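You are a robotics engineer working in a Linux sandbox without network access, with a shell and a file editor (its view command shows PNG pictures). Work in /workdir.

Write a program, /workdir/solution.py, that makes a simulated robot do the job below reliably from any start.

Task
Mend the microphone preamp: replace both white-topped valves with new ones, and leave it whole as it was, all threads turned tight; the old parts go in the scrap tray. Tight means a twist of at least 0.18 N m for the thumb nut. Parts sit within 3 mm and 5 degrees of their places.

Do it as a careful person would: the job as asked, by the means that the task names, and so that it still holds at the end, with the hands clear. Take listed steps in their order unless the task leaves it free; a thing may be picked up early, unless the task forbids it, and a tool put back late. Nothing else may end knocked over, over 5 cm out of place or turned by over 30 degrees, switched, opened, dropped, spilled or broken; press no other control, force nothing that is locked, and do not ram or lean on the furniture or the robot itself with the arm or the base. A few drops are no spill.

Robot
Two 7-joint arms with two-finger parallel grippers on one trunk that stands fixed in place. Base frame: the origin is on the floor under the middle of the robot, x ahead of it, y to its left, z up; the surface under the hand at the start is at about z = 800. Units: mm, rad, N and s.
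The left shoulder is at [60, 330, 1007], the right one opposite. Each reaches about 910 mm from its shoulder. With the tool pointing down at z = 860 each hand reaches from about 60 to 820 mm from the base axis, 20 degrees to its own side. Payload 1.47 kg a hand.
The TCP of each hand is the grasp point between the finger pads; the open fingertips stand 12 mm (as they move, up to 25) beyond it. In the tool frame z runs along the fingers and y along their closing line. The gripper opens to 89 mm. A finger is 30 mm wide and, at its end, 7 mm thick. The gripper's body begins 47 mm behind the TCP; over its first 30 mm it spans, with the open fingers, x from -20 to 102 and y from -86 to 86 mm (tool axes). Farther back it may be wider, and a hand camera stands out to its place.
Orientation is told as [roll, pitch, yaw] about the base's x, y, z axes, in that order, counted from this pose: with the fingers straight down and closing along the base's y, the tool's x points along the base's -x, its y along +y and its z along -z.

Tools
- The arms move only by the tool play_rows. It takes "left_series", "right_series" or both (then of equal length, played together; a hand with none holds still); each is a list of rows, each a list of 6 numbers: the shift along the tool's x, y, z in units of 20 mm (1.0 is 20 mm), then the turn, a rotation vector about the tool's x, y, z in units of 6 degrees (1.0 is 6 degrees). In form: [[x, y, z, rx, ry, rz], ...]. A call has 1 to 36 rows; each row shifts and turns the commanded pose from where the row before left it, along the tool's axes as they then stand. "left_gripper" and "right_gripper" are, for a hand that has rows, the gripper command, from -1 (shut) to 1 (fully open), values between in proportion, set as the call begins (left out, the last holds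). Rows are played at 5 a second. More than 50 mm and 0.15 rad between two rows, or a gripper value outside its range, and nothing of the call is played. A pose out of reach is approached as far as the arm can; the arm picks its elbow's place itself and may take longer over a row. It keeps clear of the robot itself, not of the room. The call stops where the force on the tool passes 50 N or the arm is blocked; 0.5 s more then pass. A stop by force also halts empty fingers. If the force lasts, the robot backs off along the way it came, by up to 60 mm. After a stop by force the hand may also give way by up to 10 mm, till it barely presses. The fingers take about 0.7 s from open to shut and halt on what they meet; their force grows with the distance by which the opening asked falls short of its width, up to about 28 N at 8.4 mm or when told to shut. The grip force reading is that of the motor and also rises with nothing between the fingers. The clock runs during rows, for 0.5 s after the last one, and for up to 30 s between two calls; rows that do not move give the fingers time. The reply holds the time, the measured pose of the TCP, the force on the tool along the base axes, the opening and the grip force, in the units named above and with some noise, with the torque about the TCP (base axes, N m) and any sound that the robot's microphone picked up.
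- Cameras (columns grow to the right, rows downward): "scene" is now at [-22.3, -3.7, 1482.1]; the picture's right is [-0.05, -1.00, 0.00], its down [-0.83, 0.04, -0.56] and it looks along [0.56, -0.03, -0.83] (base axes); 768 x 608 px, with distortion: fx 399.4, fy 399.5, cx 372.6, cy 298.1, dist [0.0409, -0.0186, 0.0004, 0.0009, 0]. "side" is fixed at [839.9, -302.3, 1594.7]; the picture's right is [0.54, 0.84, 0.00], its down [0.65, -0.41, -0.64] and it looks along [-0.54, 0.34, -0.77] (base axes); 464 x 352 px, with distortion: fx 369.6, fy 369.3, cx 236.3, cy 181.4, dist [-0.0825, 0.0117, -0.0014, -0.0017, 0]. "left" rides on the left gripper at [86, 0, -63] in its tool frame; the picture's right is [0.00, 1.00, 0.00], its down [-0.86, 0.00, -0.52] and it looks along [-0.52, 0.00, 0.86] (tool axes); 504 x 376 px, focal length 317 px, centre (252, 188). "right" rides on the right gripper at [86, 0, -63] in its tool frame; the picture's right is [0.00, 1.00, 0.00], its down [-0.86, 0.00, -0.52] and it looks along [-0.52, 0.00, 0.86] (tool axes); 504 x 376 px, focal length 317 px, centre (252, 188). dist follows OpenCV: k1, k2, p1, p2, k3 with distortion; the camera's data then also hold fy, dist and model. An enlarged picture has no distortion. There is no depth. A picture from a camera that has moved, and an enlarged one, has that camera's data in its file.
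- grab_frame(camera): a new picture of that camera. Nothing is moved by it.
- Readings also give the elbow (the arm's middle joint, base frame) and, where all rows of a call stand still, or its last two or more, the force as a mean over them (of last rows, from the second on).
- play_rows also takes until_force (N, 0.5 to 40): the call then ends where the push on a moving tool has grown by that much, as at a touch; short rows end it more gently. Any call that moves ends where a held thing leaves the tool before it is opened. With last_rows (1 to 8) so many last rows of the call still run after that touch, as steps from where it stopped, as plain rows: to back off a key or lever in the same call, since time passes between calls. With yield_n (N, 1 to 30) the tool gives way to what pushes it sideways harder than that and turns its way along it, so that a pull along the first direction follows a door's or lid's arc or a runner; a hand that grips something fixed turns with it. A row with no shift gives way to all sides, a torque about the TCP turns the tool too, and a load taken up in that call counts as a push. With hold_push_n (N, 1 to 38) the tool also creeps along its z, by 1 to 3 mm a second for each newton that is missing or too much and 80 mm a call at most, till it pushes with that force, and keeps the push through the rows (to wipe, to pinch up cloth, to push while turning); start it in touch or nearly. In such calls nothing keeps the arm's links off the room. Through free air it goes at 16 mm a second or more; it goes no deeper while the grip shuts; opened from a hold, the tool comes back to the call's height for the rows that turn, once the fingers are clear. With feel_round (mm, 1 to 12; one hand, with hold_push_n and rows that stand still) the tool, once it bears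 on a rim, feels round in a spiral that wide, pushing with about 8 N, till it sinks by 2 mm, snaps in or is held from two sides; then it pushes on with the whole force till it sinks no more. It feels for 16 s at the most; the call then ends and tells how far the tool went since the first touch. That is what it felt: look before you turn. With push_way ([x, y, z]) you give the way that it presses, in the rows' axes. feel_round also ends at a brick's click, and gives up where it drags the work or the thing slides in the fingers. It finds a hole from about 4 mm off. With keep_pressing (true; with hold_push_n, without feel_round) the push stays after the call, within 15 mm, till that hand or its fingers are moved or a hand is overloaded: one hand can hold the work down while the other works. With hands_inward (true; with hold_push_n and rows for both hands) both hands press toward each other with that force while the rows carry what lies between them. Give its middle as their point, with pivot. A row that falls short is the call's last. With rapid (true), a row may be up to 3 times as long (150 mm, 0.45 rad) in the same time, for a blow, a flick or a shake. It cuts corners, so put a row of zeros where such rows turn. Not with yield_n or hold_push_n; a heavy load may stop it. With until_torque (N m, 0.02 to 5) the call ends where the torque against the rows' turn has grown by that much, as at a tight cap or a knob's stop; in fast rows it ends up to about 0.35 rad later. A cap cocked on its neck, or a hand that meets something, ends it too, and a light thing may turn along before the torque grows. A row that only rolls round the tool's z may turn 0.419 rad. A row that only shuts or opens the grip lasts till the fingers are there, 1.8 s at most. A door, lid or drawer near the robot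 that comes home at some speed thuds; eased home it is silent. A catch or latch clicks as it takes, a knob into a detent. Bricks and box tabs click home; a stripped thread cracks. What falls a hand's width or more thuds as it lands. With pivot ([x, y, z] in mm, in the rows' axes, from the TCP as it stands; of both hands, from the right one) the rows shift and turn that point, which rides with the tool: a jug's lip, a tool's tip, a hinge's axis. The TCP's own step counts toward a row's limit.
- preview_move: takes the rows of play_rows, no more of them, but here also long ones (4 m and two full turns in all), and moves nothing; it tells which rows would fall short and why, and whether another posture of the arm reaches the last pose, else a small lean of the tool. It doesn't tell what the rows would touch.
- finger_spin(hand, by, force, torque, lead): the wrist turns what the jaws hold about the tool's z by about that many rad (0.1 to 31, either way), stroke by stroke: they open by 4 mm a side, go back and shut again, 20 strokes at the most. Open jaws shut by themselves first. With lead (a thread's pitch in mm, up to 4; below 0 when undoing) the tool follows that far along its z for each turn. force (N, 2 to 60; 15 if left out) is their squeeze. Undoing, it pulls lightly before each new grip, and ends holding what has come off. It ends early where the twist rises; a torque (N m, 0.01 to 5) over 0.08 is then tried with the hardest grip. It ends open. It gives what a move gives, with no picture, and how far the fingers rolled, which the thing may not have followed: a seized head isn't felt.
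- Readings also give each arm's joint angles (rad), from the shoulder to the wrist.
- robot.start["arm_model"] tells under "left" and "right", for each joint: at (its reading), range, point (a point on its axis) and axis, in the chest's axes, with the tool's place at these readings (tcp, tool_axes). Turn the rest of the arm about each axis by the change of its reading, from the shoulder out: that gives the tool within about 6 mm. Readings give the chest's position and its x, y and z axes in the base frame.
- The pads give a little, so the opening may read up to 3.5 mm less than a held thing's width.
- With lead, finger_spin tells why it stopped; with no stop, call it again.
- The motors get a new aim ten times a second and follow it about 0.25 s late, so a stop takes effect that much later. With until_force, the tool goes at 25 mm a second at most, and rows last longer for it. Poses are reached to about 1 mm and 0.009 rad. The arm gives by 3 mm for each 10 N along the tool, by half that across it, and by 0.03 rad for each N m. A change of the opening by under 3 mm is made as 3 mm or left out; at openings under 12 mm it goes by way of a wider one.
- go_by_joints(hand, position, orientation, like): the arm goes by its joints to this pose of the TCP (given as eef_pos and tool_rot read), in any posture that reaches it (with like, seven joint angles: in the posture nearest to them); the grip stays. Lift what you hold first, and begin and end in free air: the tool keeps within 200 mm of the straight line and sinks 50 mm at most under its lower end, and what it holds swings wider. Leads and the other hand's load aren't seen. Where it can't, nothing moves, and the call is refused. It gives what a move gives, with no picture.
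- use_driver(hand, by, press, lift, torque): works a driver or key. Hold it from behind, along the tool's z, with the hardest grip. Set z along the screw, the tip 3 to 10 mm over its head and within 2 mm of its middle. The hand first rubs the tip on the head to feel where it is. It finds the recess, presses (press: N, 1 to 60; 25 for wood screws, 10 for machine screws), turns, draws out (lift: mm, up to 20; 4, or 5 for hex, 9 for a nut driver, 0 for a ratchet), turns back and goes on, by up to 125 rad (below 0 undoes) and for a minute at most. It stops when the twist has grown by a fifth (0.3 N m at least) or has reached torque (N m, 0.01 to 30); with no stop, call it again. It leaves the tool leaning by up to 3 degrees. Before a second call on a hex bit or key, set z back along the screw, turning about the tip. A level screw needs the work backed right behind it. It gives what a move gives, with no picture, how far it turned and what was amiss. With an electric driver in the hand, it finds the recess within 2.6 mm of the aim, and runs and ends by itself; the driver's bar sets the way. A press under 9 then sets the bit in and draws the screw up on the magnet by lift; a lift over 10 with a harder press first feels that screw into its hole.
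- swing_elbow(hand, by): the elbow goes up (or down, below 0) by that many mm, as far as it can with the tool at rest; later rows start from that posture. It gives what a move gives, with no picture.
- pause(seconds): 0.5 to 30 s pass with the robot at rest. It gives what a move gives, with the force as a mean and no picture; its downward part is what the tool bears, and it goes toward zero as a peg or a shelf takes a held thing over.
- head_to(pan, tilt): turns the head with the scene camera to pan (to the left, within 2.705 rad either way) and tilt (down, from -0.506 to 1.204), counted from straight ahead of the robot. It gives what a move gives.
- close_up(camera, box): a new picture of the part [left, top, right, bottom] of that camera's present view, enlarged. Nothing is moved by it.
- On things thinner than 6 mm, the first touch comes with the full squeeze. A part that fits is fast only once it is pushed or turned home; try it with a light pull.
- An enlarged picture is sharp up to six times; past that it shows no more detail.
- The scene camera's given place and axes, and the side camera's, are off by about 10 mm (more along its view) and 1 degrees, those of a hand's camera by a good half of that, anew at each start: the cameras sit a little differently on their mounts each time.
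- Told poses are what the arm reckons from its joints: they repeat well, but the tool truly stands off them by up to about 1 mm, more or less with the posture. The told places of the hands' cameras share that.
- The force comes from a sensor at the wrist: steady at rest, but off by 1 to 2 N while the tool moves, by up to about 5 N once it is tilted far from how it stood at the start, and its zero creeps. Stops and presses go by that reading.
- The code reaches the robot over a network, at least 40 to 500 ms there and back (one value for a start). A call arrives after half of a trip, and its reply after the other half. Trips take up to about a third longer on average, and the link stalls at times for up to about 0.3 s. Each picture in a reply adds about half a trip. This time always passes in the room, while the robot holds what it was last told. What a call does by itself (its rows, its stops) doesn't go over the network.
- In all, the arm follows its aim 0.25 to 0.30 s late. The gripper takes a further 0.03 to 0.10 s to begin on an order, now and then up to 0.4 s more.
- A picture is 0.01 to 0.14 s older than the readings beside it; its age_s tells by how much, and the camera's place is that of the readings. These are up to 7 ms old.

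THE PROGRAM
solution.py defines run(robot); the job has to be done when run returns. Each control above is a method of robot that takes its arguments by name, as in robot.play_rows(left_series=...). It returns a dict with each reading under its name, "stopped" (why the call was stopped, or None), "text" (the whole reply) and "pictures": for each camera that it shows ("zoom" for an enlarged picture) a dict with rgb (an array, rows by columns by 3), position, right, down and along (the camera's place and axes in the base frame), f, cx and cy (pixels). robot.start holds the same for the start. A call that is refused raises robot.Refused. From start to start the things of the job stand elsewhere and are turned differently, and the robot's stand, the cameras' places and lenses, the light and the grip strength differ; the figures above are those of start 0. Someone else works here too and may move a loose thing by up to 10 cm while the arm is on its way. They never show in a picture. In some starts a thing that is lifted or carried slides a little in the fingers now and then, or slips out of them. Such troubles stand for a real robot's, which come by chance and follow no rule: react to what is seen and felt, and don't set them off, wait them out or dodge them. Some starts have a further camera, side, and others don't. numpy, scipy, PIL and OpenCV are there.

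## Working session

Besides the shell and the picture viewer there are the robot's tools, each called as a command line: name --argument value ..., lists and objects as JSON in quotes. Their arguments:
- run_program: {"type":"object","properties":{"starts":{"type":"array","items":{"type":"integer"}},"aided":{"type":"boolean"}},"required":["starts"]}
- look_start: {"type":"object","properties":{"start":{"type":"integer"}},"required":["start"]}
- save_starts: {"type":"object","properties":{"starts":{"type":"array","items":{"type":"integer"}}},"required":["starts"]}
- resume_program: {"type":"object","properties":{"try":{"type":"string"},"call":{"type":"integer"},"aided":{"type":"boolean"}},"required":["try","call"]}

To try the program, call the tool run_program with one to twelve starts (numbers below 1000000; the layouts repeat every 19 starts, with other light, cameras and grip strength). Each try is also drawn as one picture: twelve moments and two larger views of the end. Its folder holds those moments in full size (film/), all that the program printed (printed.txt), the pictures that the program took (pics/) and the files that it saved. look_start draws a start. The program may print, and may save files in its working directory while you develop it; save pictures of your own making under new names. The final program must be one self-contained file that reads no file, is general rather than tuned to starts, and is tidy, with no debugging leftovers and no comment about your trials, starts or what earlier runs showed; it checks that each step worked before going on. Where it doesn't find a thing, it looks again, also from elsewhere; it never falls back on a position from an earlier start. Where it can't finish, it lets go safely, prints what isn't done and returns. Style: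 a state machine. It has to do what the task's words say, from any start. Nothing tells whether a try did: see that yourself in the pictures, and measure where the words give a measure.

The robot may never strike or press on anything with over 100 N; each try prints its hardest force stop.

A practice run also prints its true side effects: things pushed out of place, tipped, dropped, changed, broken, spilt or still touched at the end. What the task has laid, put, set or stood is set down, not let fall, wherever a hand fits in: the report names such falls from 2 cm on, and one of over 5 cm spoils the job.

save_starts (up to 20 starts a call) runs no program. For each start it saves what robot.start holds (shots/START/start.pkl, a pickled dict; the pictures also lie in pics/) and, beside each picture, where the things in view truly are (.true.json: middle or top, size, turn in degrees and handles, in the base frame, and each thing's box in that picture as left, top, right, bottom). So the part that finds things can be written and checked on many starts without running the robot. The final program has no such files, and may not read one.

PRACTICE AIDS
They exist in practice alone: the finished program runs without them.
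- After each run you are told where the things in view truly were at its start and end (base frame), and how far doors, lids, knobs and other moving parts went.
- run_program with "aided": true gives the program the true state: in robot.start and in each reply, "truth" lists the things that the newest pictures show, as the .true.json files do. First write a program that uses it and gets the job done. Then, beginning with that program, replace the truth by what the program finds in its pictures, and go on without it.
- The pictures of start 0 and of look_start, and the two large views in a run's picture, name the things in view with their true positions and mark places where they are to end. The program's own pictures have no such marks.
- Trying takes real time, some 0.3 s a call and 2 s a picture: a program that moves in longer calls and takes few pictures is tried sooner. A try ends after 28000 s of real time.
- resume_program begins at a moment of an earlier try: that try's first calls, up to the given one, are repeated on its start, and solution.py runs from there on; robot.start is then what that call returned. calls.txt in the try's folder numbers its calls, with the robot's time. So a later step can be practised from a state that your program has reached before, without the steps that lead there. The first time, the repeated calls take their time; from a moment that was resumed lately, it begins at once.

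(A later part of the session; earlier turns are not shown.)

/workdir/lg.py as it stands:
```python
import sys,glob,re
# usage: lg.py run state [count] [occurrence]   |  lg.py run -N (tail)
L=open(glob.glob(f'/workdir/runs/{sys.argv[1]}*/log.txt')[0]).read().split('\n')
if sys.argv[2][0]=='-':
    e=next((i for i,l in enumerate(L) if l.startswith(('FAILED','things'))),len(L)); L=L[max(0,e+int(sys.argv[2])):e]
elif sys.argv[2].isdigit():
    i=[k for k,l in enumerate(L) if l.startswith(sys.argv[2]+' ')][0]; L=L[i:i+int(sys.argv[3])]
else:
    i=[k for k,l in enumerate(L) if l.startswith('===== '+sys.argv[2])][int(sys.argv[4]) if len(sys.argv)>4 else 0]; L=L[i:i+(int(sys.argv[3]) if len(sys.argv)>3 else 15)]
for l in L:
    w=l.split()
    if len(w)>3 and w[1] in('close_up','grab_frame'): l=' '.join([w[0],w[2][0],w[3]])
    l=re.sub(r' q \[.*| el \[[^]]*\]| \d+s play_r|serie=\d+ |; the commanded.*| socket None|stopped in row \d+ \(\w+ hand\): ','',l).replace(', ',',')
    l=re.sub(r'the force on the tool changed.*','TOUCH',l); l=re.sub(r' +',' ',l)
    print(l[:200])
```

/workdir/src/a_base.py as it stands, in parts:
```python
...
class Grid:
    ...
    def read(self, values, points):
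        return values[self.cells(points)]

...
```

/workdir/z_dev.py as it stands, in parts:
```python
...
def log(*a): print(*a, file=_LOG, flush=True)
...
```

```bash
cd /workdir; python lg.py 053 stow_guard 14; grep -n "=====\|TROUBLE" runs/053_start147/log.txt | head -70
```

```text
===== stow_guard call 107 uuuu
108 r [568.8,4.0,1027.4] w 50.8 F [0.0,-0.3,-1.6] 
109 r [685.2,-13.5,1003.2] w 50.8 F [-0.6,0.5,-1.4] 
110 r [685.5,-14.3,897.0] w 50.8 F [0.0,0.0,-1.4] 
111 r [685.4,-14.2,897.8] w 50.8 F [0.0,0.1,-1.6] 
112 r force=2.5 [685.7,-14.0,873.9] w 50.8 F [0.5,0.0,-0.3] TOUCH
113 r force=2.5 [685.8,-14.0,873.9] w 50.8 F [-0.5,-0.1,-0.2] TOUCH
114 r gripp=0.48 [686.0,-13.9,873.9] w 66.4 F [0.1,0.0,0.1] 
115 r [677.8,-14.2,913.4] w 66.4 F [0.2,0.2,-0.1] 
===== inspect call 115 uuuu
116 r gripp=1.0 [531.4,-89.5,975.4] w 88.3 F [0.2,-0.3,-0.1] 
117 r gripp=1.0 [312.2,-200.9,1070.7] w 88.3 F [0.0,-0.2,0.0] 
118 r gripp=1.0 [239.1,-237.8,1101.8] w 88.3 F [0.0,0.2,-0.1] 
119 431s go_by_ r [239.3,-238.0,1102.2] w 88.3 F [0.0,0.3,-0.1] 
1:===== locate call 0 uuuu
3:===== calibrate call 1 uuuu
56:===== survey call 53 uuuu
78:===== fetch_nut call 74 uuuu
92:===== stow_nut call 87 uuuu
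101:===== fetch_guard call 95 uuuu
114:===== stow_guard call 107 uuuu
123:===== inspect call 115 uuuu
132:===== pull call 123 soso
140:===== scrap call 130 seso
153:===== check_tray call 142 seso
159:===== pull call 147 seso
167:===== scrap call 154 sese
181:===== check_tray call 167 sese
187:===== fetch_valve call 172 sese
200:===== hand_over call 184 sese
218:===== insert call 201 sese
267:===== fetch_valve call 249 snse
268:===== make_room call 249 snse
282:===== survey call 262 snse
306:===== fetch_valve call 285 snse
323:===== lay_aside call 301 snse
331:===== fetch_valve call 308 snse
351:TROUBLE the valve was not between the fingers
352:===== recover call 327 snse
355:===== inspect call 329 snse
361:===== survey call 334 ssse
385:===== fetch_valve call 357 ssse
404:TROUBLE the valve was not between the fingers
405:===== recover call 375 ssse
408:===== inspect call 377 ssse
419:===== survey call 387 ssse
442:===== fetch_valve call 409 ssse
443:===== clear_way call 409 ssse
444:===== fetch_guard call 409 ssse
455:===== stow_guard call 419 ssse
465:===== fetch_valve call 428 ssse
478:===== hand_over call 440 ssse
496:===== insert call 457 ssse
544:===== inspect call 504 sssn
553:===== fetch_guard call 512 ssss
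566:===== fit_guard call 524 ssss
587:===== fetch_nut call 544 ssss
597:===== screw_on call 553 ssss
622:===== finish call 577 ssss
```

```bash
cd /workdir; python lg.py 053 fetch_valve 60 2 | head -75; sed -n 306,404p runs/053_start147/log.txt | grep "close_up\|grab" | cut -c1-420 | head -12
```

```text
===== fetch_valve call 285 snse
286 l gripp=1.0 [400.6,203.0,1032.7] w 88.8 F [1.0,-0.5,0.5] 
287 l gripp=1.0 [321.2,341.3,1081.0] w 88.8 F [0.6,0.2,-0.1] 
288 l gripp=1.0 [289.6,398.2,1101.3] w 88.8 F [0.4,0.0,0.0] 
289 762s go_by_ l [289.5,398.4,1100.9] w 88.8 F [0.4,-0.1,0.1] 
290 r gripp=1.0 [358.2,-66.7,1046.1] w 88.8 F [0.3,-0.1,-0.1] 
291 r gripp=1.0 [455.1,70.5,1002.9] w 88.8 F [0.0,0.3,0.2] 
292 767s swing_ r by=-43.95 [455.2,70.5,1003.2] w 88.8 F [-0.2,0.0,0.0] 
293 r #38
294 r gripp=-0.35 [464.4,80.2,961.2] w 28.8 F [0.1,-0.1,0.5] 
295 r gripp=-0.35 [477.2,93.4,903.0] w 28.8 F [-0.1,0.2,0.6] 
296 r gripp=-0.35 [482.8,99.2,857.9] w 28.8 F [-0.1,0.1,0.2] 
297 r [482.7,99.2,858.1] w 28.8 F [-0.1,0.1,0.4] 
298 r [482.8,99.4,856.9] w 28.8 F [0.1,0.0,0.3] 
299 r force=4.0 [485.8,96.4,829.8] w 28.8 F [-0.2,-0.1,0.4] 
300 r gripp=-1.0 [486.1,96.2,829.8] w 21.6 F [-0.1,0.1,0.5] 
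301 r [485.5,95.8,854.7] w 21.6 F [0.1,0.1,0.0] 
===== lay_aside call 301 snse
302 r [564.3,75.7,893.4] w 21.6 F [-0.1,-0.1,0.0] 
303 r [616.3,63.0,853.6] w 21.6 F [0.0,0.2,0.3] 
304 r [616.5,62.9,853.8] w 21.6 F [0.1,0.0,0.2] 
305 r force=2.5 [616.8,63.2,830.0] w 21.6 F [0.2,0.2,1.0] TOUCH
306 r force=2.5 [616.8,63.2,829.9] w 21.6 F [0.1,0.2,0.8] TOUCH
307 r gripp=-0.35 [616.8,63.3,829.9] w 29.3 F [-0.2,0.3,0.4] 
308 r [613.9,68.7,869.0] w 29.3 F [0.1,0.2,0.4] 
===== fetch_valve call 308 snse
309 r gripp=1.0 [497.6,-25.9,967.3] w 88.8 F [-0.2,0.3,0.2] 
310 r gripp=1.0 [324.6,-166.6,1055.7] w 88.8 F [-0.1,0.3,0.4] 
311 r gripp=1.0 [238.5,-237.2,1099.6] w 88.8 F [0.0,0.2,0.1] 
312 804s go_by_ r [238.4,-237.3,1100.4] w 88.8 F [0.0,0.1,0.3] 
313 l gripp=1.0 [376.5,304.0,1070.5] w 88.8 F [0.6,-0.2,0.2] 
314 l gripp=1.0 [521.0,148.6,1021.6] w 88.8 F [0.7,-0.6,0.5] 
315 l gripp=1.0 [578.9,85.8,1001.9] w 88.8 F [0.9,-0.6,0.9] 
316 l #39
317 l gripp=-0.24 [590.0,79.0,978.4] w 33.6 F [1.0,-0.8,0.6] 
318 l gripp=-0.24 [603.7,70.0,944.5] w 33.6 F [0.6,-0.6,0.3] 
319 l gripp=-0.24 [619.4,62.0,911.1] w 33.6 F [0.8,-0.4,0.3] 
320 l gripp=-0.24 [625.3,58.2,856.7] w 33.6 F [0.7,-0.2,0.2] 
321 l [625.4,58.2,857.0] w 33.6 F [0.6,-0.3,0.2] 
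322 l [625.6,57.3,857.0] w 33.6 F [0.7,-0.1,0.3] 
323 l force=4.0 [626.7,53.3,836.4] w 33.6 F [0.7,-0.3,0.4] TOUCH
324 l force=4.0 [627.1,54.7,834.5] w 33.6 F [0.4,-0.4,0.2] TOUCH
325 l force=4.0 [628.0,52.9,830.2] w 33.6 F [0.6,0.0,0.5] 
326 l gripp=-1.0 [627.9,53.0,830.2] w 0.0 F [0.6,0.0,0.4] 
327 l gripp=-0.24 [627.9,53.0,830.2] w 34.0 F [0.6,0.0,0.5] 
TROUBLE the valve was not between the fingers
===== recover call 327 snse
328 l gripp=-0.1 [627.9,53.0,830.2] w 40.0 F [0.7,0.0,0.5] 
329 l [623.4,60.5,879.6] w 40.0 F [0.6,-0.2,0.3] 
===== inspect call 329 snse
330 l gripp=1.0 [579.6,58.2,914.7] w 88.8 F [0.3,-0.4,0.0] 
331 l gripp=1.0 [518.5,54.1,965.9] w 88.8 F [1.0,-0.6,0.5] 
332 l gripp=1.0 [457.7,50.3,1017.1] w 88.8 F [0.7,-0.7,0.7] 
333 l gripp=1.0 [422.5,47.8,1045.7] w 88.8 F [1.0,-0.7,0.6] 
334 l #40
===== survey call 334 ssse
335 l gripp=1.0 [423.5,7.6,1053.7] w 88.8 F [0.9,-0.5,0.7] 
336 l #41
337 l gripp=1.0 [371.7,49.2,1054.4] w 88.8 F [1.0,-0.7,1.0] 
338 l gripp=1.0 [346.3,70.1,1054.2] w 88.8 F [1.1,-0.5,0.8] 
293 close_up right #38 microppre[453,-2,869]y180.0t0 valvegua[688,-14,837]y180.0t0 silverval[426,23,884]y-180.0t0 silverval[484,99,811]y131.0t90 thumbnut[697,125,807]y171.0t0 white-val[416,131,814]y149.0t90 scraptra[394,137,815]y180.0t0 valvehol[555,153,808]y180.0t0
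316 close_up left #39 microppre[453,-2,869]y180.0t0 valvegua[688,-14,837]y180.0t0 silverval[426,23,884]y-180.0t0 silverval[618,68,810]y30.0t90 thumbnut[697,125,807]y171.0t0 valvehol[555,153,808]y180.0t0 scraptra[394,137,815]y180.0t0
334 close_up left #40 microppre[453,-2,869]y180.0t0 valvegua[688,-14,837]y180.0t0 silverval[426,23,884]y-180.0t0 silverval[480,22,884]y180.0t0 silverval[683,32,810]y66.0t90 silverval[384,23,884]y180.0t0 thumbnut[697,125,807]y171.0t0 white-val[416,131,814]y149.0t90 white-val[370,135,814]y150.0t90 scraptra[394,137,815]y180.0t0 valvehol[555,153,808]y180.0t0
336 close_up left #41 microppre[453,-2,869]y180.0t0 valvegua[688,-14,837]y180.0t0 silverval[426,23,884]y-180.0t0 silverval[480,22,884]y180.0t0 silverval[683,32,810]y66.0t90 silverval[384,23,884]y180.0t0 thumbnut[697,125,807]y171.0t0 white-val[416,131,814]y149.0t90 scraptra[394,137,815]y180.0t0 valvehol[555,153,808]y180.0t0
339 close_up left #42 microppre[453,-2,869]y180.0t0 valvegua[688,-14,837]y180.0t0 silverval[426,23,884]y-180.0t0 silverval[683,32,810]y66.0t90 silverval[384,23,884]y180.0t0 thumbnut[697,125,807]y171.0t0 white-val[416,131,814]y149.0t90 white-val[370,135,814]y150.0t90 scraptra[394,137,815]y180.0t0 valvehol[555,153,808]y180.0t0
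342 grab_frame left #43 microppre[453,-2,869]y180.0t0 valvegua[688,-14,837]y180.0t0 silverval[426,23,884]y-180.0t0 silverval[683,32,810]y66.0t90 silverval[384,23,884]y180.0t0 thumbnut[697,125,807]y171.0t0 white-val[416,131,814]y149.0t90 white-val[370,135,814]y150.0t90 scraptra[394,137,815]y180.0t0 valvehol[555,153,808]y180.0t0
345 grab_frame left #44 microppre[453,-2,869]y180.0t0 valvegua[688,-14,837]y180.0t0 silverval[426,23,884]y-180.0t0 silverval[480,22,884]y180.0t0 silverval[683,32,810]y66.0t90 silverval[384,23,884]y180.0t0 thumbnut[697,125,807]y171.0t0 white-val[416,131,814]y149.0t90 white-val[370,135,814]y150.0t90 scraptra[394,137,815]y180.0t0 valvehol[555,153,808]y180.0t0
348 grab_frame left #45 microppre[453,-2,869]y180.0t0 valvegua[688,-14,837]y180.0t0 silverval[426,23,884]y-180.0t0 silverval[480,22,884]y180.0t0 silverval[683,32,810]y66.0t90 silverval[384,23,884]y180.0t0 thumbnut[697,125,807]y171.0t0 white-val[416,131,814]y149.0t90 white-val[370,135,814]y150.0t90 valvehol[555,153,808]y180.0t0 scraptra[394,137,815]y180.0t0
351 grab_frame left #46 microppre[453,-2,869]y180.0t0 valvegua[688,-14,837]y180.0t0 silverval[426,23,884]y-180.0t0 silverval[683,32,810]y66.0t90 silverval[384,23,884]y180.0t0 thumbnut[697,125,807]y171.0t0 white-val[416,131,814]y149.0t90 white-val[370,135,814]y150.0t90 valvehol[555,153,808]y180.0t0
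354 grab_frame left #47 microppre[453,-2,869]y180.0t0 valvegua[688,-14,837]y180.0t0 silverval[426,23,884]y-180.0t0 silverval[683,32,810]y66.0t90 silverval[384,23,884]y180.0t0 thumbnut[697,125,807]y171.0t0 white-val[416,131,814]y149.0t90 white-val[370,135,814]y150.0t90 valvehol[555,153,808]y180.0t0
357 close_up left #48 microppre[453,-2,869]y180.0t0 valvegua[688,-14,837]y180.0t0 silverval[426,23,884]y-180.0t0 silverval[683,32,810]y66.0t90 thumbnut[697,125,807]y171.0t0 valvehol[555,153,808]y180.0t0 scraptra[394,137,815]y180.0t0
365 close_up right #49 microppre[453,-2,869]y180.0t0 valvegua[688,-14,837]y180.0t0 silverval[426,23,884]y-180.0t0 silverval[683,32,810]y66.0t90 thumbnut[697,125,807]y171.0t0 valvehol[555,153,808]y180.0t0 scraptra[394,137,815]y180.0t0
```

```bash
cd /workdir; cat > solution.py <<'EOF'
import numpy as np
def show(r):
    print(r['right_eef_pos'], r['right_tool_rot'], r['right_force'], r['right_wrist_torque'], r['right_gripper_width'], r['right_elbow'], r['stopped'])
def tr(r):
    for t in r.get('truth', []):
        if 'centre' in t and any(k in t['name'] for k in ('guard', 'preamp')): print('   ', t['name'], t['centre'], t.get('yaw'), t.get('tilt'), t.get('size'))
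def run(robot):
    show(robot.start)
    tr(robot.grab_frame(camera='right'))
    from scipy.spatial.transform import Rotation
    A = Rotation.from_euler('xyz', robot.start['right_tool_rot']).as_matrix() @ np.diag([-1, 1, -1.])
    d = A.T @ np.array([0, 0, -1.]) / 20
    for i in range(14):
        r = robot.play_rows(right_series=[[*(d * 0.6), 0, 0, 0]] * 5, until_force=2.5)
        show(r); tr(robot.grab_frame(camera='right'))
        if r['stopped'] and abs(r['right_force'][2]) > 3: break
    robot.grab_frame(camera='scene')
    if 'side' in robot.start['pictures']: robot.grab_frame(camera='side')
EOF
```

```text
(no output)
```

resume_program --try "052_start147" --call 107 --aided true

```text
start 147: the program ran to its end; ended at 420 s after 30 calls; force stops 0; side effects: preamp guard is still touched; picture: runs/054_start147/film.png
truly, at the start (base frame, mm): microphone preamp middle [453.0, -2.0, 869.0], turned 180.0 degrees; valve guard middle [453.0, 22.0, 889.0], turned 180.0 degrees; silver-topped valve middle [620.0, 105.0, 811.0], turned 83.0 degrees; silver-topped valve middle [480.0, 22.0, 884.0], turned 180.0 degrees; silver-topped valve middle [484.0, 99.0, 811.0], turned 131.0 degrees; silver-topped valve middle [384.0, 23.0, 884.0], turned 180.0 degrees; thumb nut middle [453.0, 22.0, 934.0], turned 180.0 degrees; white-topped valve middle [522.0, 22.0, 884.0], turned 180.0 degrees; white-topped valve middle [426.0, 22.0, 884.0], turned 180.0 degrees; scrap tray top [394.0, 137.0, 803.0], turned 180.0 degrees; soldering iron middle [402.0, -252.0, 841.0], turned -90.0 degrees; scrap tray middle [394.0, 137.0, 815.0], turned 180.0 degrees; circuit board middle [560.0, -170.0, 850.0], turned 180.0 degrees; valve holder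 middle [539.0, 136.0, 808.0], turned 180.0 degrees; soldering iron cord middle [347.0, -220.0, 809.0]; soldering iron rest middle [400.0, -250.0, 825.0], turned -90.0 degrees
truly, at the end (base frame, mm): microphone preamp middle [453.0, -2.0, 869.0], turned 180.0 degrees; valve guard middle [456.0, 23.0, 927.0], turned 180.0 degrees; silver-topped valve middle [620.0, 105.0, 811.0], turned 83.0 degrees; silver-topped valve middle [480.0, 22.0, 884.0], turned 180.0 degrees; silver-topped valve middle [484.0, 99.0, 811.0], turned 131.0 degrees; silver-topped valve middle [384.0, 23.0, 884.0], turned 180.0 degrees; thumb nut middle [696.0, 125.0, 807.0], turned 166.0 degrees; white-topped valve middle [522.0, 22.0, 884.0], turned 180.0 degrees; white-topped valve middle [426.0, 22.0, 884.0], turned 180.0 degrees; scrap tray top [394.0, 137.0, 803.0], turned 180.0 degrees; scrap tray middle [394.0, 137.0, 815.0], turned 180.0 degrees; valve holder middle [539.0, 136.0, 808.0], turned 180.0 degrees; circuit board middle [560.0, -170.0, 850.0], turned 180.0 degrees; circuit board holder middle [560.0, -170.0, 823.0], turned 180.0 degrees; soldering iron middle [402.0, -252.0, 841.0], turned -90.0 degrees; soldering iron cord middle [347.0, -220.0, 809.0]
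truly, parts that move: lead tester test button slides from 0 (shut) to 3 (open) mm: -0 at the start, -0 to -0 on the way, -0 at the end; tip temperature knob turns from 0 (shut) to 270 (open) degrees: 0 at the start, 0 to 0 on the way, 0 at the end; soldering station power switch turns from 0 (shut) to 48 (open) degrees: -0 at the start, -0 to -0 on the way, -0 at the end
80.0 0 [185.0, 51.0, 75.0]
[452.2, 22.4, 1009.4] [0.0, 0.211, 3.14] [0.1, -0.1, -1.5] [0.0, 0.01, 0.03] 51.2 [6.1, -137.1, 1226.9] None
    microphone preamp [453.0, -2.0, 869.0] 180.0 0 [230.0, 141.0, 138.0]
    valve guard [455.0, 22.0, 955.0] 180.0 0 [185.0, 51.0, 75.0]
[452.3, 22.3, 1005.6] [0.0, 0.211, 3.14] [0.2, 0.0, -1.5] [-0.01, 0.03, 0.02] 51.2 [6.0, -136.1, 1227.1] None
    microphone preamp [453.0, -2.0, 869.0] 180.0 0 [230.0, 141.0, 138.0]
    valve guard [455.0, 22.0, 952.0] 180.0 0 [185.0, 51.0, 75.0]
[452.4, 22.3, 1003.2] [0.0, 0.211, 3.14] [0.1, 0.0, -1.4] [-0.02, 0.03, 0.03] 51.2 [6.1, -135.9, 1226.1] None
    microphone preamp [453.0, -2.0, 869.0] 180.0 0 [230.0, 141.0, 138.0]
    valve guard [455.0, 22.0, 949.0] 180.0 0 [185.0, 51.0, 75.0]
[452.4, 22.4, 1000.2] [0.0, 0.211, 3.14] [0.1, 0.1, -1.6] [-0.04, 0.02, 0.02] 51.2 [6.1, -135.9, 1226.1] None
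    microphone preamp [453.0, -2.0, 869.0] 180.0 0 [230.0, 141.0, 138.0]
    valve guard [455.0, 23.0, 946.0] 180.0 0 [185.0, 51.0, 75.0]
[452.7, 22.7, 997.2] [0.0, 0.211, 3.14] [0.0, 0.0, -1.5] [-0.02, 0.01, 0.02] 51.2 [5.9, -134.9, 1224.8] None
    microphone preamp [453.0, -2.0, 869.0] 180.0 0 [230.0, 141.0, 138.0]
    valve guard [455.0, 23.0, 943.0] 180.0 0 [185.0, 51.0, 75.0]
[453.0, 22.9, 994.4] [0.0, 0.211, 3.14] [0.1, 0.1, -1.6] [-0.03, 0.02, 0.02] 51.2 [6.1, -133.8, 1225.1] None
    microphone preamp [453.0, -2.0, 869.0] 180.0 0 [230.0, 141.0, 138.0]
    valve guard [456.0, 23.0, 940.0] 180.0 0 [185.0, 51.0, 75.0]
[452.9, 22.9, 991.1] [0.0, 0.211, 3.14] [0.1, 0.0, -1.6] [-0.02, 0.03, 0.02] 51.2 [6.0, -134.2, 1223.8] None
    microphone preamp [453.0, -2.0, 869.0] 180.0 0 [230.0, 141.0, 138.0]
    valve guard [456.0, 23.0, 937.0] 180.0 0 [185.0, 51.0, 75.0]
[453.1, 22.5, 987.8] [0.0, 0.211, 3.14] [0.2, 0.3, -1.5] [-0.06, 0.04, 0.01] 51.2 [6.1, -133.1, 1224.0] None
    microphone preamp [453.0, -2.0, 869.0] 180.0 0 [230.0, 141.0, 138.0]
    valve guard [456.0, 23.0, 933.0] 180.0 0 [185.0, 51.0, 75.0]
[453.3, 22.6, 984.9] [0.0, 0.211, 3.14] [0.2, -0.1, -1.6] [0.01, 0.03, 0.02] 51.2 [6.0, -133.1, 1223.0] None
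    microphone preamp [453.0, -2.0, 869.0] 180.0 0 [230.0, 141.0, 138.0]
    valve guard [456.0, 23.0, 931.0] 180.0 0 [185.0, 51.0, 75.0]
[453.5, 22.3, 981.4] [0.0, 0.211, 3.14] [0.2, 0.0, -1.7] [-0.01, 0.03, 0.01] 51.2 [6.1, -132.0, 1223.1] None
    microphone preamp [453.0, -2.0, 869.0] 180.0 0 [230.0, 141.0, 138.0]
    valve guard [456.0, 22.0, 927.0] 180.0 0 [185.0, 51.0, 75.0]
```

```bash
cd /workdir; sed -i 's/for i in range(14)/for i in range(16)/' solution.py; sed -n 113,123p runs/053_start147/log.txt | cut -c1-150; head -3 runs/052_start147/calls.txt
```

```text
107 406s play_r r serie=5 [451.5, 22.4, 1024.1] w 50.8 F [0.1, 0.0, -1.6] el [7, -140, 1231]    q [-1.03, -0.72, 1.45, 1.83, 0.66, 1.26, 0.29]
===== stow_guard call 107 uuuu
108 410s play_r r serie=6 [568.8, 4.0, 1027.4] w 50.8 F [0.0, -0.3, -1.6] el [110, -125, 1216]    q [-1.57, -0.74, 1.75, 1.5, 0.7, 1.29, 0.2]
109 412s play_r r serie=6 [685.2, -13.5, 1003.2] w 50.8 F [-0.6, 0.5, -1.4] el [227, -137, 1161]    q [-2.09, -0.95, 1.97, 1.01, 0.83, 1.37, 0.15]
110 414s play_r r serie=5 [685.5, -14.3, 897.0] w 50.8 F [0.0, 0.0, -1.4] el [220, -113, 1131]    q [-2.03, -1.05, 2.01, 1.19, 0.9, 1.2, 0.1]
111 415s play_r r serie=2 [685.4, -14.2, 897.8] w 50.8 F [0.0, 0.1, -1.6] el [220, -113, 1131]    q [-2.03, -1.05, 2.01, 1.19, 0.9, 1.2, 0.1]
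112 419s play_r r serie=36 force=2.5 [685.7, -14.0, 873.9] w 50.8 F [0.5, 0.0, -0.3] el [220, -108, 1123]   stopped in row 19 (right hand): the force 
113 421s play_r r serie=31 force=2.5 [685.8, -14.0, 873.9] w 50.8 F [-0.5, -0.1, -0.2] el [220, -108, 1123]   stopped in row 4 (right hand): the force
114 422s play_r r serie=3 gripp=0.48 [686.0, -13.9, 873.9] w 66.4 F [0.1, 0.0, 0.1] el [223, -109, 1124]    q [-2.04, -1.08, 2.03, 1.21, 0.92, 1.17, 0
115 424s play_r r serie=4 [677.8, -14.2, 913.4] w 66.4 F [0.2, 0.2, -0.1] el [214, -112, 1140]    q [-2.01, -1.03, 1.99, 1.21, 0.89, 1.23, 0.1]
===== inspect call 115 uuuu
1 0.1 s grab_frame
2 2.2 s play_rows
3 4.1 s play_rows
```

resume_program --try "052_start147" --call 113 --aided true

```text
start 147: the program ran to its end; ended at 432 s after 34 calls; force stops 0; side effects: preamp guard is still touched; picture: runs/055_start147/film.png
truly, at the start (base frame, mm): microphone preamp middle [453.0, -2.0, 869.0], turned 180.0 degrees; valve guard middle [453.0, 22.0, 889.0], turned 180.0 degrees; silver-topped valve middle [620.0, 105.0, 811.0], turned 83.0 degrees; silver-topped valve middle [480.0, 22.0, 884.0], turned 180.0 degrees; silver-topped valve middle [484.0, 99.0, 811.0], turned 131.0 degrees; silver-topped valve middle [384.0, 23.0, 884.0], turned 180.0 degrees; thumb nut middle [453.0, 22.0, 934.0], turned 180.0 degrees; white-topped valve middle [522.0, 22.0, 884.0], turned 180.0 degrees; white-topped valve middle [426.0, 22.0, 884.0], turned 180.0 degrees; scrap tray top [394.0, 137.0, 803.0], turned 180.0 degrees; soldering iron middle [402.0, -252.0, 841.0], turned -90.0 degrees; scrap tray middle [394.0, 137.0, 815.0], turned 180.0 degrees; circuit board middle [560.0, -170.0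, 850.0], turned 180.0 degrees; valve holder middle [539.0, 136.0, 808.0], turned 180.0 degrees; soldering iron cord middle [347.0, -220.0, 809.0]; soldering iron rest middle [400.0, -250.0, 825.0], turned -90.0 degrees
truly, at the end (base frame, mm): microphone preamp middle [453.0, -2.0, 869.0], turned 180.0 degrees; valve guard middle [688.0, -12.0, 838.0], turned -180.0 degrees; silver-topped valve middle [620.0, 105.0, 811.0], turned 83.0 degrees; silver-topped valve middle [480.0, 22.0, 884.0], turned 180.0 degrees; silver-topped valve middle [484.0, 99.0, 811.0], turned 131.0 degrees; silver-topped valve middle [384.0, 23.0, 884.0], turned 180.0 degrees; thumb nut middle [696.0, 125.0, 807.0], turned 166.0 degrees; white-topped valve middle [522.0, 22.0, 884.0], turned 180.0 degrees; white-topped valve middle [426.0, 23.0, 884.0], turned 180.0 degrees; scrap tray top [394.0, 137.0, 803.0], turned 180.0 degrees; lead tester test button middle [760.0, -140.0, 856.0], slid to -0.0 (shut 0.0, open 3.0); lead tester middle [760.0, -145.0, 826.0], turned 180.0 degrees; circuit board middle [560.0, -170.0, 850.0], turned 180.0 degrees; circuit board holder middle [560.0, -170.0, 823.0], turned 180.0 degrees; valve holder middle [539.0, 136.0, 808.0], turned 180.0 degrees; red lead first plug middle [891.0, -115.0, 807.0], turned -180.0 degrees
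truly, parts that move: lead tester test button slides from 0 (shut) to 3 (open) mm: -0 at the start, -0 to -0 on the way, -0 at the end
 -12.0, 838.0] -180.0 0 [185.0, 51.0, 75.0]
    preamp valve [700.0, -295.0, 826.0] 180.0 0 [22.0, 22.0, 52.0]
[685.4, -12.2, 891.6] [0.0, 0.211, -3.138] [-0.1, 0.0, -0.4] [-0.02, -0.07, 0.01] 50.8 [221.1, -111.0, 1129.2] stopped in row 4 (right hand): the force on the tool changed by as much as was asked; the commanded pose now lies on the row's line, as far along as the tool got
    microphone preamp [453.0, -2.0, 869.0] 180.0 0 [230.0, 141.0, 138.0]
    valve guard [688.0, -12.0, 838.0] -180.0 0 [185.0, 51.0, 75.0]
    preamp valve [700.0, -295.0, 826.0] 180.0 0 [22.0, 22.0, 52.0]
[685.5, -12.5, 891.6] [0.0, 0.213, -3.138] [-0.4, -0.1, 0.3] [-0.01, -0.1, 0.0] 50.8 [221.1, -111.0, 1129.2] stopped in row 4 (right hand): the force on the tool changed by as much as was asked; the commanded pose now lies on the row's line, as far along as the tool got
    microphone preamp [453.0, -2.0, 869.0] 180.0 0 [230.0, 141.0, 138.0]
    valve guard [688.0, -13.0, 838.0] -180.0 0 [185.0, 51.0, 75.0]
    preamp valve [700.0, -295.0, 826.0] 180.0 0 [22.0, 22.0, 52.0]
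[685.4, -12.4, 891.6] [0.0, 0.211, -3.138] [-0.8, 0.0, 1.0] [0.01, 0.1, 0.02] 50.8 [221.1, -111.0, 1129.2] stopped in row 4 (right hand): the force on the tool changed by as much as was asked; the commanded pose now lies on the row's line, as far along as the tool got
    microphone preamp [453.0, -2.0, 869.0] 180.0 0 [230.0, 141.0, 138.0]
    valve guard [688.0, -12.0, 838.0] -180.0 0 [185.0, 51.0, 75.0]
    preamp valve [700.0, -295.0, 826.0] 180.0 0 [22.0, 22.0, 52.0]
[685.6, -12.4, 891.6] [0.0, 0.213, -3.138] [0.2, 0.0, 0.0] [0.0, -0.22, -0.02] 50.8 [221.1, -111.0, 1129.2] stopped in row 4 (right hand): the force on the tool changed by as much as was asked; the commanded pose now lies on the row's line, as far along as the tool got
    microphone preamp [453.0, -2.0, 869.0] 180.0 0 [230.0, 141.0, 138.0]
    valve guard [688.0, -12.0, 838.0] -180.0 0 [185.0, 51.0, 75.0]
    preamp valve [700.0, -295.0, 826.0] 180.0 0 [22.0, 22.0, 52.0]
[685.1, -12.4, 891.6] [0.0, 0.211, -3.138] [0.4, 0.1, -0.1] [-0.04, -0.14, 0.0] 50.8 [219.9, -111.3, 1130.0] stopped in row 4 (right hand): the force on the tool changed by as much as was asked; the commanded pose now lies on the row's line, as far along as the tool got
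    microphone preamp [453.0, -2.0, 869.0] 180.0 0 [230.0, 141.0, 138.0]
    valve guard [688.0, -13.0, 838.0] -180.0 0 [185.0, 51.0, 75.0]
    preamp valve [700.0, -295.0, 826.0] 180.0 0 [22.0, 22.0, 52.0]
```

```bash
cd /workdir; cat > t_sag.py <<'EOF'
import glob, re, collections
out = collections.defaultdict(list)
for f in sorted(glob.glob('runs/0[2-5]*/log.txt')):
    state = None; prev = None; done = False
    L = open(f).read().split('\n')
    for i, l in enumerate(L):
        if l.startswith('====='): state = l.split()[1]; done = False; continue
        m = re.search(r'\[([-\d.]+), ([-\d.]+), ([-\d.]+)\] w', l)
        if not m: continue
        z = float(m.group(3))
        if state in ('stow_guard', 'stow_nut', 'lay_aside', 'scrap', 'insert', 'screw_on', 'fit_guard', 'regrip') and 'force=2.5' in l and not done:
            j = i
            while 'force=2.5' in L[j + 1]: j += 1
            z2 = float(re.search(r'\[([-\d.]+), ([-\d.]+), ([-\d.]+)\] w', L[j]).group(3))
            start = 11 if state in ('insert', 'screw_on', 'fit_guard') else 24
            out[state].append((round(z2 - (prev - start), 1), f.split('/')[1])); done = True
        prev = z
for k, v in out.items():
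    v.sort(); print(k, len(v), 'low', v[:3], '\n    high', v[-9:])
EOF
python t_sag.py; grep -h HELD runs/*/log.txt | wc -l; cat held.py | head -20
```

```text
stow_nut 56 low [(-1.3, '046_start132'), (-1.2, '044_start126'), (-0.7, '022_start55')] 
    high [(4.8, '028_start92'), (4.9, '039_start115'), (4.9, '053_start147'), (5.0, '028_start96'), (6.2, '028_start95'), (6.3, '024_start72'), (6.4, '024_start69'), (7.5, '022_start59'), (8.1, '038_start108')]
stow_guard 66 low [(-1.7, '046_start132'), (-1.4, '024_start70'), (-1.3, '028_start88')] 
    high [(4.9, '039_start113'), (5.4, '024_start69'), (5.5, '028_start92'), (6.8, '022_start54'), (7.0, '022_start57'), (7.0, '053_start147'), (7.8, '024_start63'), (9.3, '044_start125'), (9.4, '027_start69')]
scrap 108 low [(-3.0, '022_start60'), (-2.7, '044_start125'), (-2.6, '022_start58')] 
    high [(0.6, '022_start54'), (0.6, '046_start132'), (0.7, '039_start118'), (0.8, '046_start132'), (0.9, '024_start66'), (1.1, '024_start61'), (1.2, '024_start61'), (1.3, '046_start133'), (1.9, '028_start97')]
insert 107 low [(-3.4, '022_start54'), (-2.4, '022_start53'), (-2.4, '022_start55')] 
    high [(2.3, '034_start108'), (2.3, '034_start108'), (2.3, '044_start124'), (2.7, '024_start62'), (2.8, '046_start132'), (3.0, '024_start63'), (3.3, '023_start53'), (4.0, '022_start53'), (4.2, '022_start60')]
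lay_aside 28 low [(-0.5, '028_start97'), (-0.3, '021_start52'), (-0.3, '024_start67')] 
    high [(0.4, '028_start91'), (0.4, '028_start96'), (0.7, '024_start78'), (0.7, '028_start90'), (0.7, '039_start116'), (0.8, '050_start123'), (0.9, '028_start97'), (0.9, '039_start113'), (1.1, '046_start134')]
fit_guard 53 low [(-14.0, '022_start58'), (-13.3, '022_start57'), (-13.0, '021_start52')] 
    high [(1.5, '046_start132'), (1.6, '024_start64'), (1.6, '044_start123'), (2.2, '039_start112'), (5.1, '039_start113'), (5.5, '039_start115'), (5.7, '034_start108'), (6.4, '030_start91'), (6.8, '039_start119')]
screw_on 58 low [(-2.4, '046_start132'), (-0.9, '030_start91'), (-0.8, '024_start64')] 
    high [(1.5, '044_start127'), (1.6, '024_start65'), (1.7, '021_start52'), (1.7, '028_start96'), (1.9, '021_start52'), (1.9, '039_start118'), (2.0, '021_start52'), (4.7, '044_start123'), (6.0, '021_start52')]
regrip 1 low [(0.3, '049_start123')] 
    high [(0.3, '049_start123')]
1791
import sys,glob,re,numpy as np
for f in sorted(glob.glob(f'runs/{sys.argv[1]}*/log.txt')):
    st='';last='';segs=[]
    for l in open(f):
        if l.startswith('====='): st=l.split()[1]
        elif 'HELD' in l:
            m=re.search(r'HELD (.*) \[(.*?)\] tilt (\S+) lean (\S+) yaw (\S+) c (.*)',l); p=np.array(m[2].split(),float); h=last.split()[3]
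            key=(m[1],h); n=int(last.split()[0])
            if segs and segs[-1][0]==key and n-segs[-1][2]<5: segs[-1][1].append((p,m[3],m[4])); segs[-1][2]=n
            else: segs.append([key,[(p,m[3],m[4])],n])
        elif l[0].isdigit(): last=l
    print(f[5:-8],'; '.join(f"{k[0][:3]}{k[1]} {np.rint(v[0][0]).astype(int).tolist()}>{np.rint(v[-1][0]).astype(int).tolist()} t{v[-1][1]}/{v[-1][2]}".replace(', ',',') for k,v,n in segs))
```

```bash
cd /workdir; python lg.py 053 fetch_valve 22 4; sed -n 385,480p runs/053_start147/log.txt | grep "close_up\|grab" | sed -E 's/(microppre|valvegua|thumbnut|white-val|scraptra|valvehol)[^ ]* ?//g' | cut -c1-200 | awk 'NR<4 || NR>14'; python lg.py 053 clear_way 40
```

```text
===== fetch_valve call 357 ssse
358 l gripp=1.0 [527.7,166.3,1035.7] w 88.8 F [0.9,-0.3,0.4] 
359 l gripp=1.0 [349.2,340.7,1084.2] w 88.8 F [0.9,0.4,0.7] 
360 l gripp=1.0 [290.4,399.1,1100.6] w 88.8 F [0.7,0.4,0.1] 
361 902s go_by_ l [290.4,399.4,1100.7] w 88.8 F [0.6,0.1,0.2] 
362 r gripp=1.0 [386.5,-146.3,1064.1] w 88.8 F [0.0,-0.1,0.1] 
363 r gripp=1.0 [571.3,-31.7,1020.2] w 88.8 F [0.0,0.2,0.5] 
364 r gripp=1.0 [645.9,12.5,1002.4] w 88.8 F [0.1,-0.1,0.0] 
365 r #49
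366 r gripp=-0.33 [643.8,24.0,977.5] w 29.5 F [-0.1,-0.1,0.3] 
367 r gripp=-0.33 [640.4,40.6,943.0] w 29.5 F [0.0,-0.1,0.3] 
368 r gripp=-0.33 [636.5,56.7,912.7] w 30.0 F [-0.2,-0.2,0.3] 
369 r gripp=-0.33 [634.7,63.9,856.9] w 29.5 F [-0.1,-0.1,0.3] 
370 r [635.0,64.0,857.8] w 29.5 F [0.0,0.0,0.2] 
371 r [636.0,62.8,857.8] w 29.5 F [-0.2,-0.1,0.2] 
372 r force=4.0 [650.1,53.9,837.5] w 29.5 F [-0.1,-0.3,0.1] TOUCH
373 r force=4.0 [652.7,53.4,834.6] w 29.5 F [-0.1,-0.3,0.5] 
374 r gripp=-1.0 [653.0,53.9,837.2] w 11.2 F [0.1,0.0,3.6] 
375 r gripp=-0.33 [653.1,53.0,834.3] w 30.0 F [-0.1,-0.2,0.2] 
TROUBLE the valve was not between the fingers
===== recover call 375 ssse
376 r gripp=-0.19 [653.2,53.9,834.2] w 36.0 F [-0.2,-0.4,0.3] 
365 close_up right #49 silverval[426,23,884]y-180.0t0 silverval[683,32,810]y66.0t90 
387 close_up left #50 silverval[426,23,884]y-180.0t0 silverval[480,22,884]y180.0t0 silverval[684,30,811]y66.0t90 silverval[384,23,884]y180.0t0 
389 close_up left #51 silverval[426,23,884]y-180.0t0 silverval[480,22,884]y180.0t0 silverval[684,30,811]y66.0t90 silverval[384,23,884]y180.0t0 
===== clear_way call 409 ssse
===== fetch_guard call 409 ssse
410 l gripp=0.57 [659.8,8.9,989.7] w 70.0 F [0.9,-0.5,0.3] 
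411 l gripp=0.57 [665.6,-11.2,982.9] w 70.0 F [0.7,-0.3,0.2] 
412 l #59
413 l #60
414 l gripp=0.48 [681.0,-14.9,905.7] w 65.9 F [0.7,-0.5,0.2] 
415 l [681.0,-14.8,905.6] w 65.9 F [0.8,-0.2,0.1] 
416 l [681.1,-14.7,904.9] w 65.7 F [0.6,-0.2,0.3] 
417 l force=4.0 [687.9,-14.7,874.7] w 65.9 F [0.6,-0.3,0.5] 
418 l gripp=-1.0 [687.6,-14.1,874.1] w 50.8 F [1.1,-0.7,0.3] 
419 l force=10.0 [687.4,-14.8,904.4] w 50.8 F [0.7,-0.3,-1.4] 
===== stow_guard call 419 ssse
420 l [667.5,-4.7,938.5] w 50.8 F [1.0,-0.4,-1.5] 
421 l [631.7,11.3,938.3] w 50.8 F [0.6,-0.1,-1.7] 
422 l [616.1,18.1,898.1] w 50.8 F [0.4,0.2,-1.7] 
423 l [615.9,17.7,898.3] w 50.8 F [0.6,0.1,-1.7] 
424 l force=2.5 [616.0,17.5,882.3] w 50.8 F [0.5,0.1,-1.6] TOUCH
425 l force=2.5 [615.6,17.7,881.2] w 50.8 F [0.4,0.0,-1.1] TOUCH
426 l force=2.5 [616.1,17.5,881.3] w 50.8 F [0.5,0.2,-1.4] TOUCH
427 l gripp=0.48 [616.3,17.5,881.7] w 65.7 F [0.5,0.2,0.1] 
428 l [616.4,9.4,921.1] w 65.7 F [0.5,0.0,-0.1] 
===== fetch_valve call 428 ssse
429 l gripp=1.0 [623.0,20.1,940.7] w 88.3 F [0.6,-0.3,0.1] 
430 l gripp=1.0 [632.9,31.2,965.7] w 88.3 F [0.9,-0.6,0.2] 
431 l gripp=1.0 [643.4,44.0,990.5] w 88.3 F [0.8,-0.9,0.4] 
432 l gripp=1.0 [647.5,49.5,1003.2] w 88.3 F [0.9,-0.7,0.7] 
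433 l #61
434 l gripp=-0.24 [686.2,37.1,902.2] w 33.6 F [1.0,-0.5,0.3] 
435 l gripp=-0.24 [699.2,32.4,857.9] w 33.6 F [0.8,-0.4,0.2] 
436 l [699.0,32.3,857.5] w 33.6 F [0.7,-0.5,0.4] 
437 l [699.0,31.7,857.2] w 33.6 F [0.8,-0.3,0.4] 
438 l force=4.0 [703.3,29.9,829.8] w 33.6 F [1.1,-0.4,0.5] 
439 l gripp=-1.0 [704.2,30.1,829.8] w 20.9 F [0.9,-0.4,0.4] 
440 l [703.6,29.4,855.2] w 20.9 F [1.0,-0.1,0.0] 
===== hand_over call 440 ssse
441 l [680.5,48.9,925.7] w 20.9 F [0.8,-0.3,0.0] 
442 l [626.1,93.1,925.5] w 20.9 F [0.9,-0.5,0.5] 
443 l [578.7,131.0,925.8] w 20.9 F [1.0,-0.6,0.9] 
444 l [555.6,150.8,918.5] w 20.9 F [1.3,-0.5,1.1] 
```

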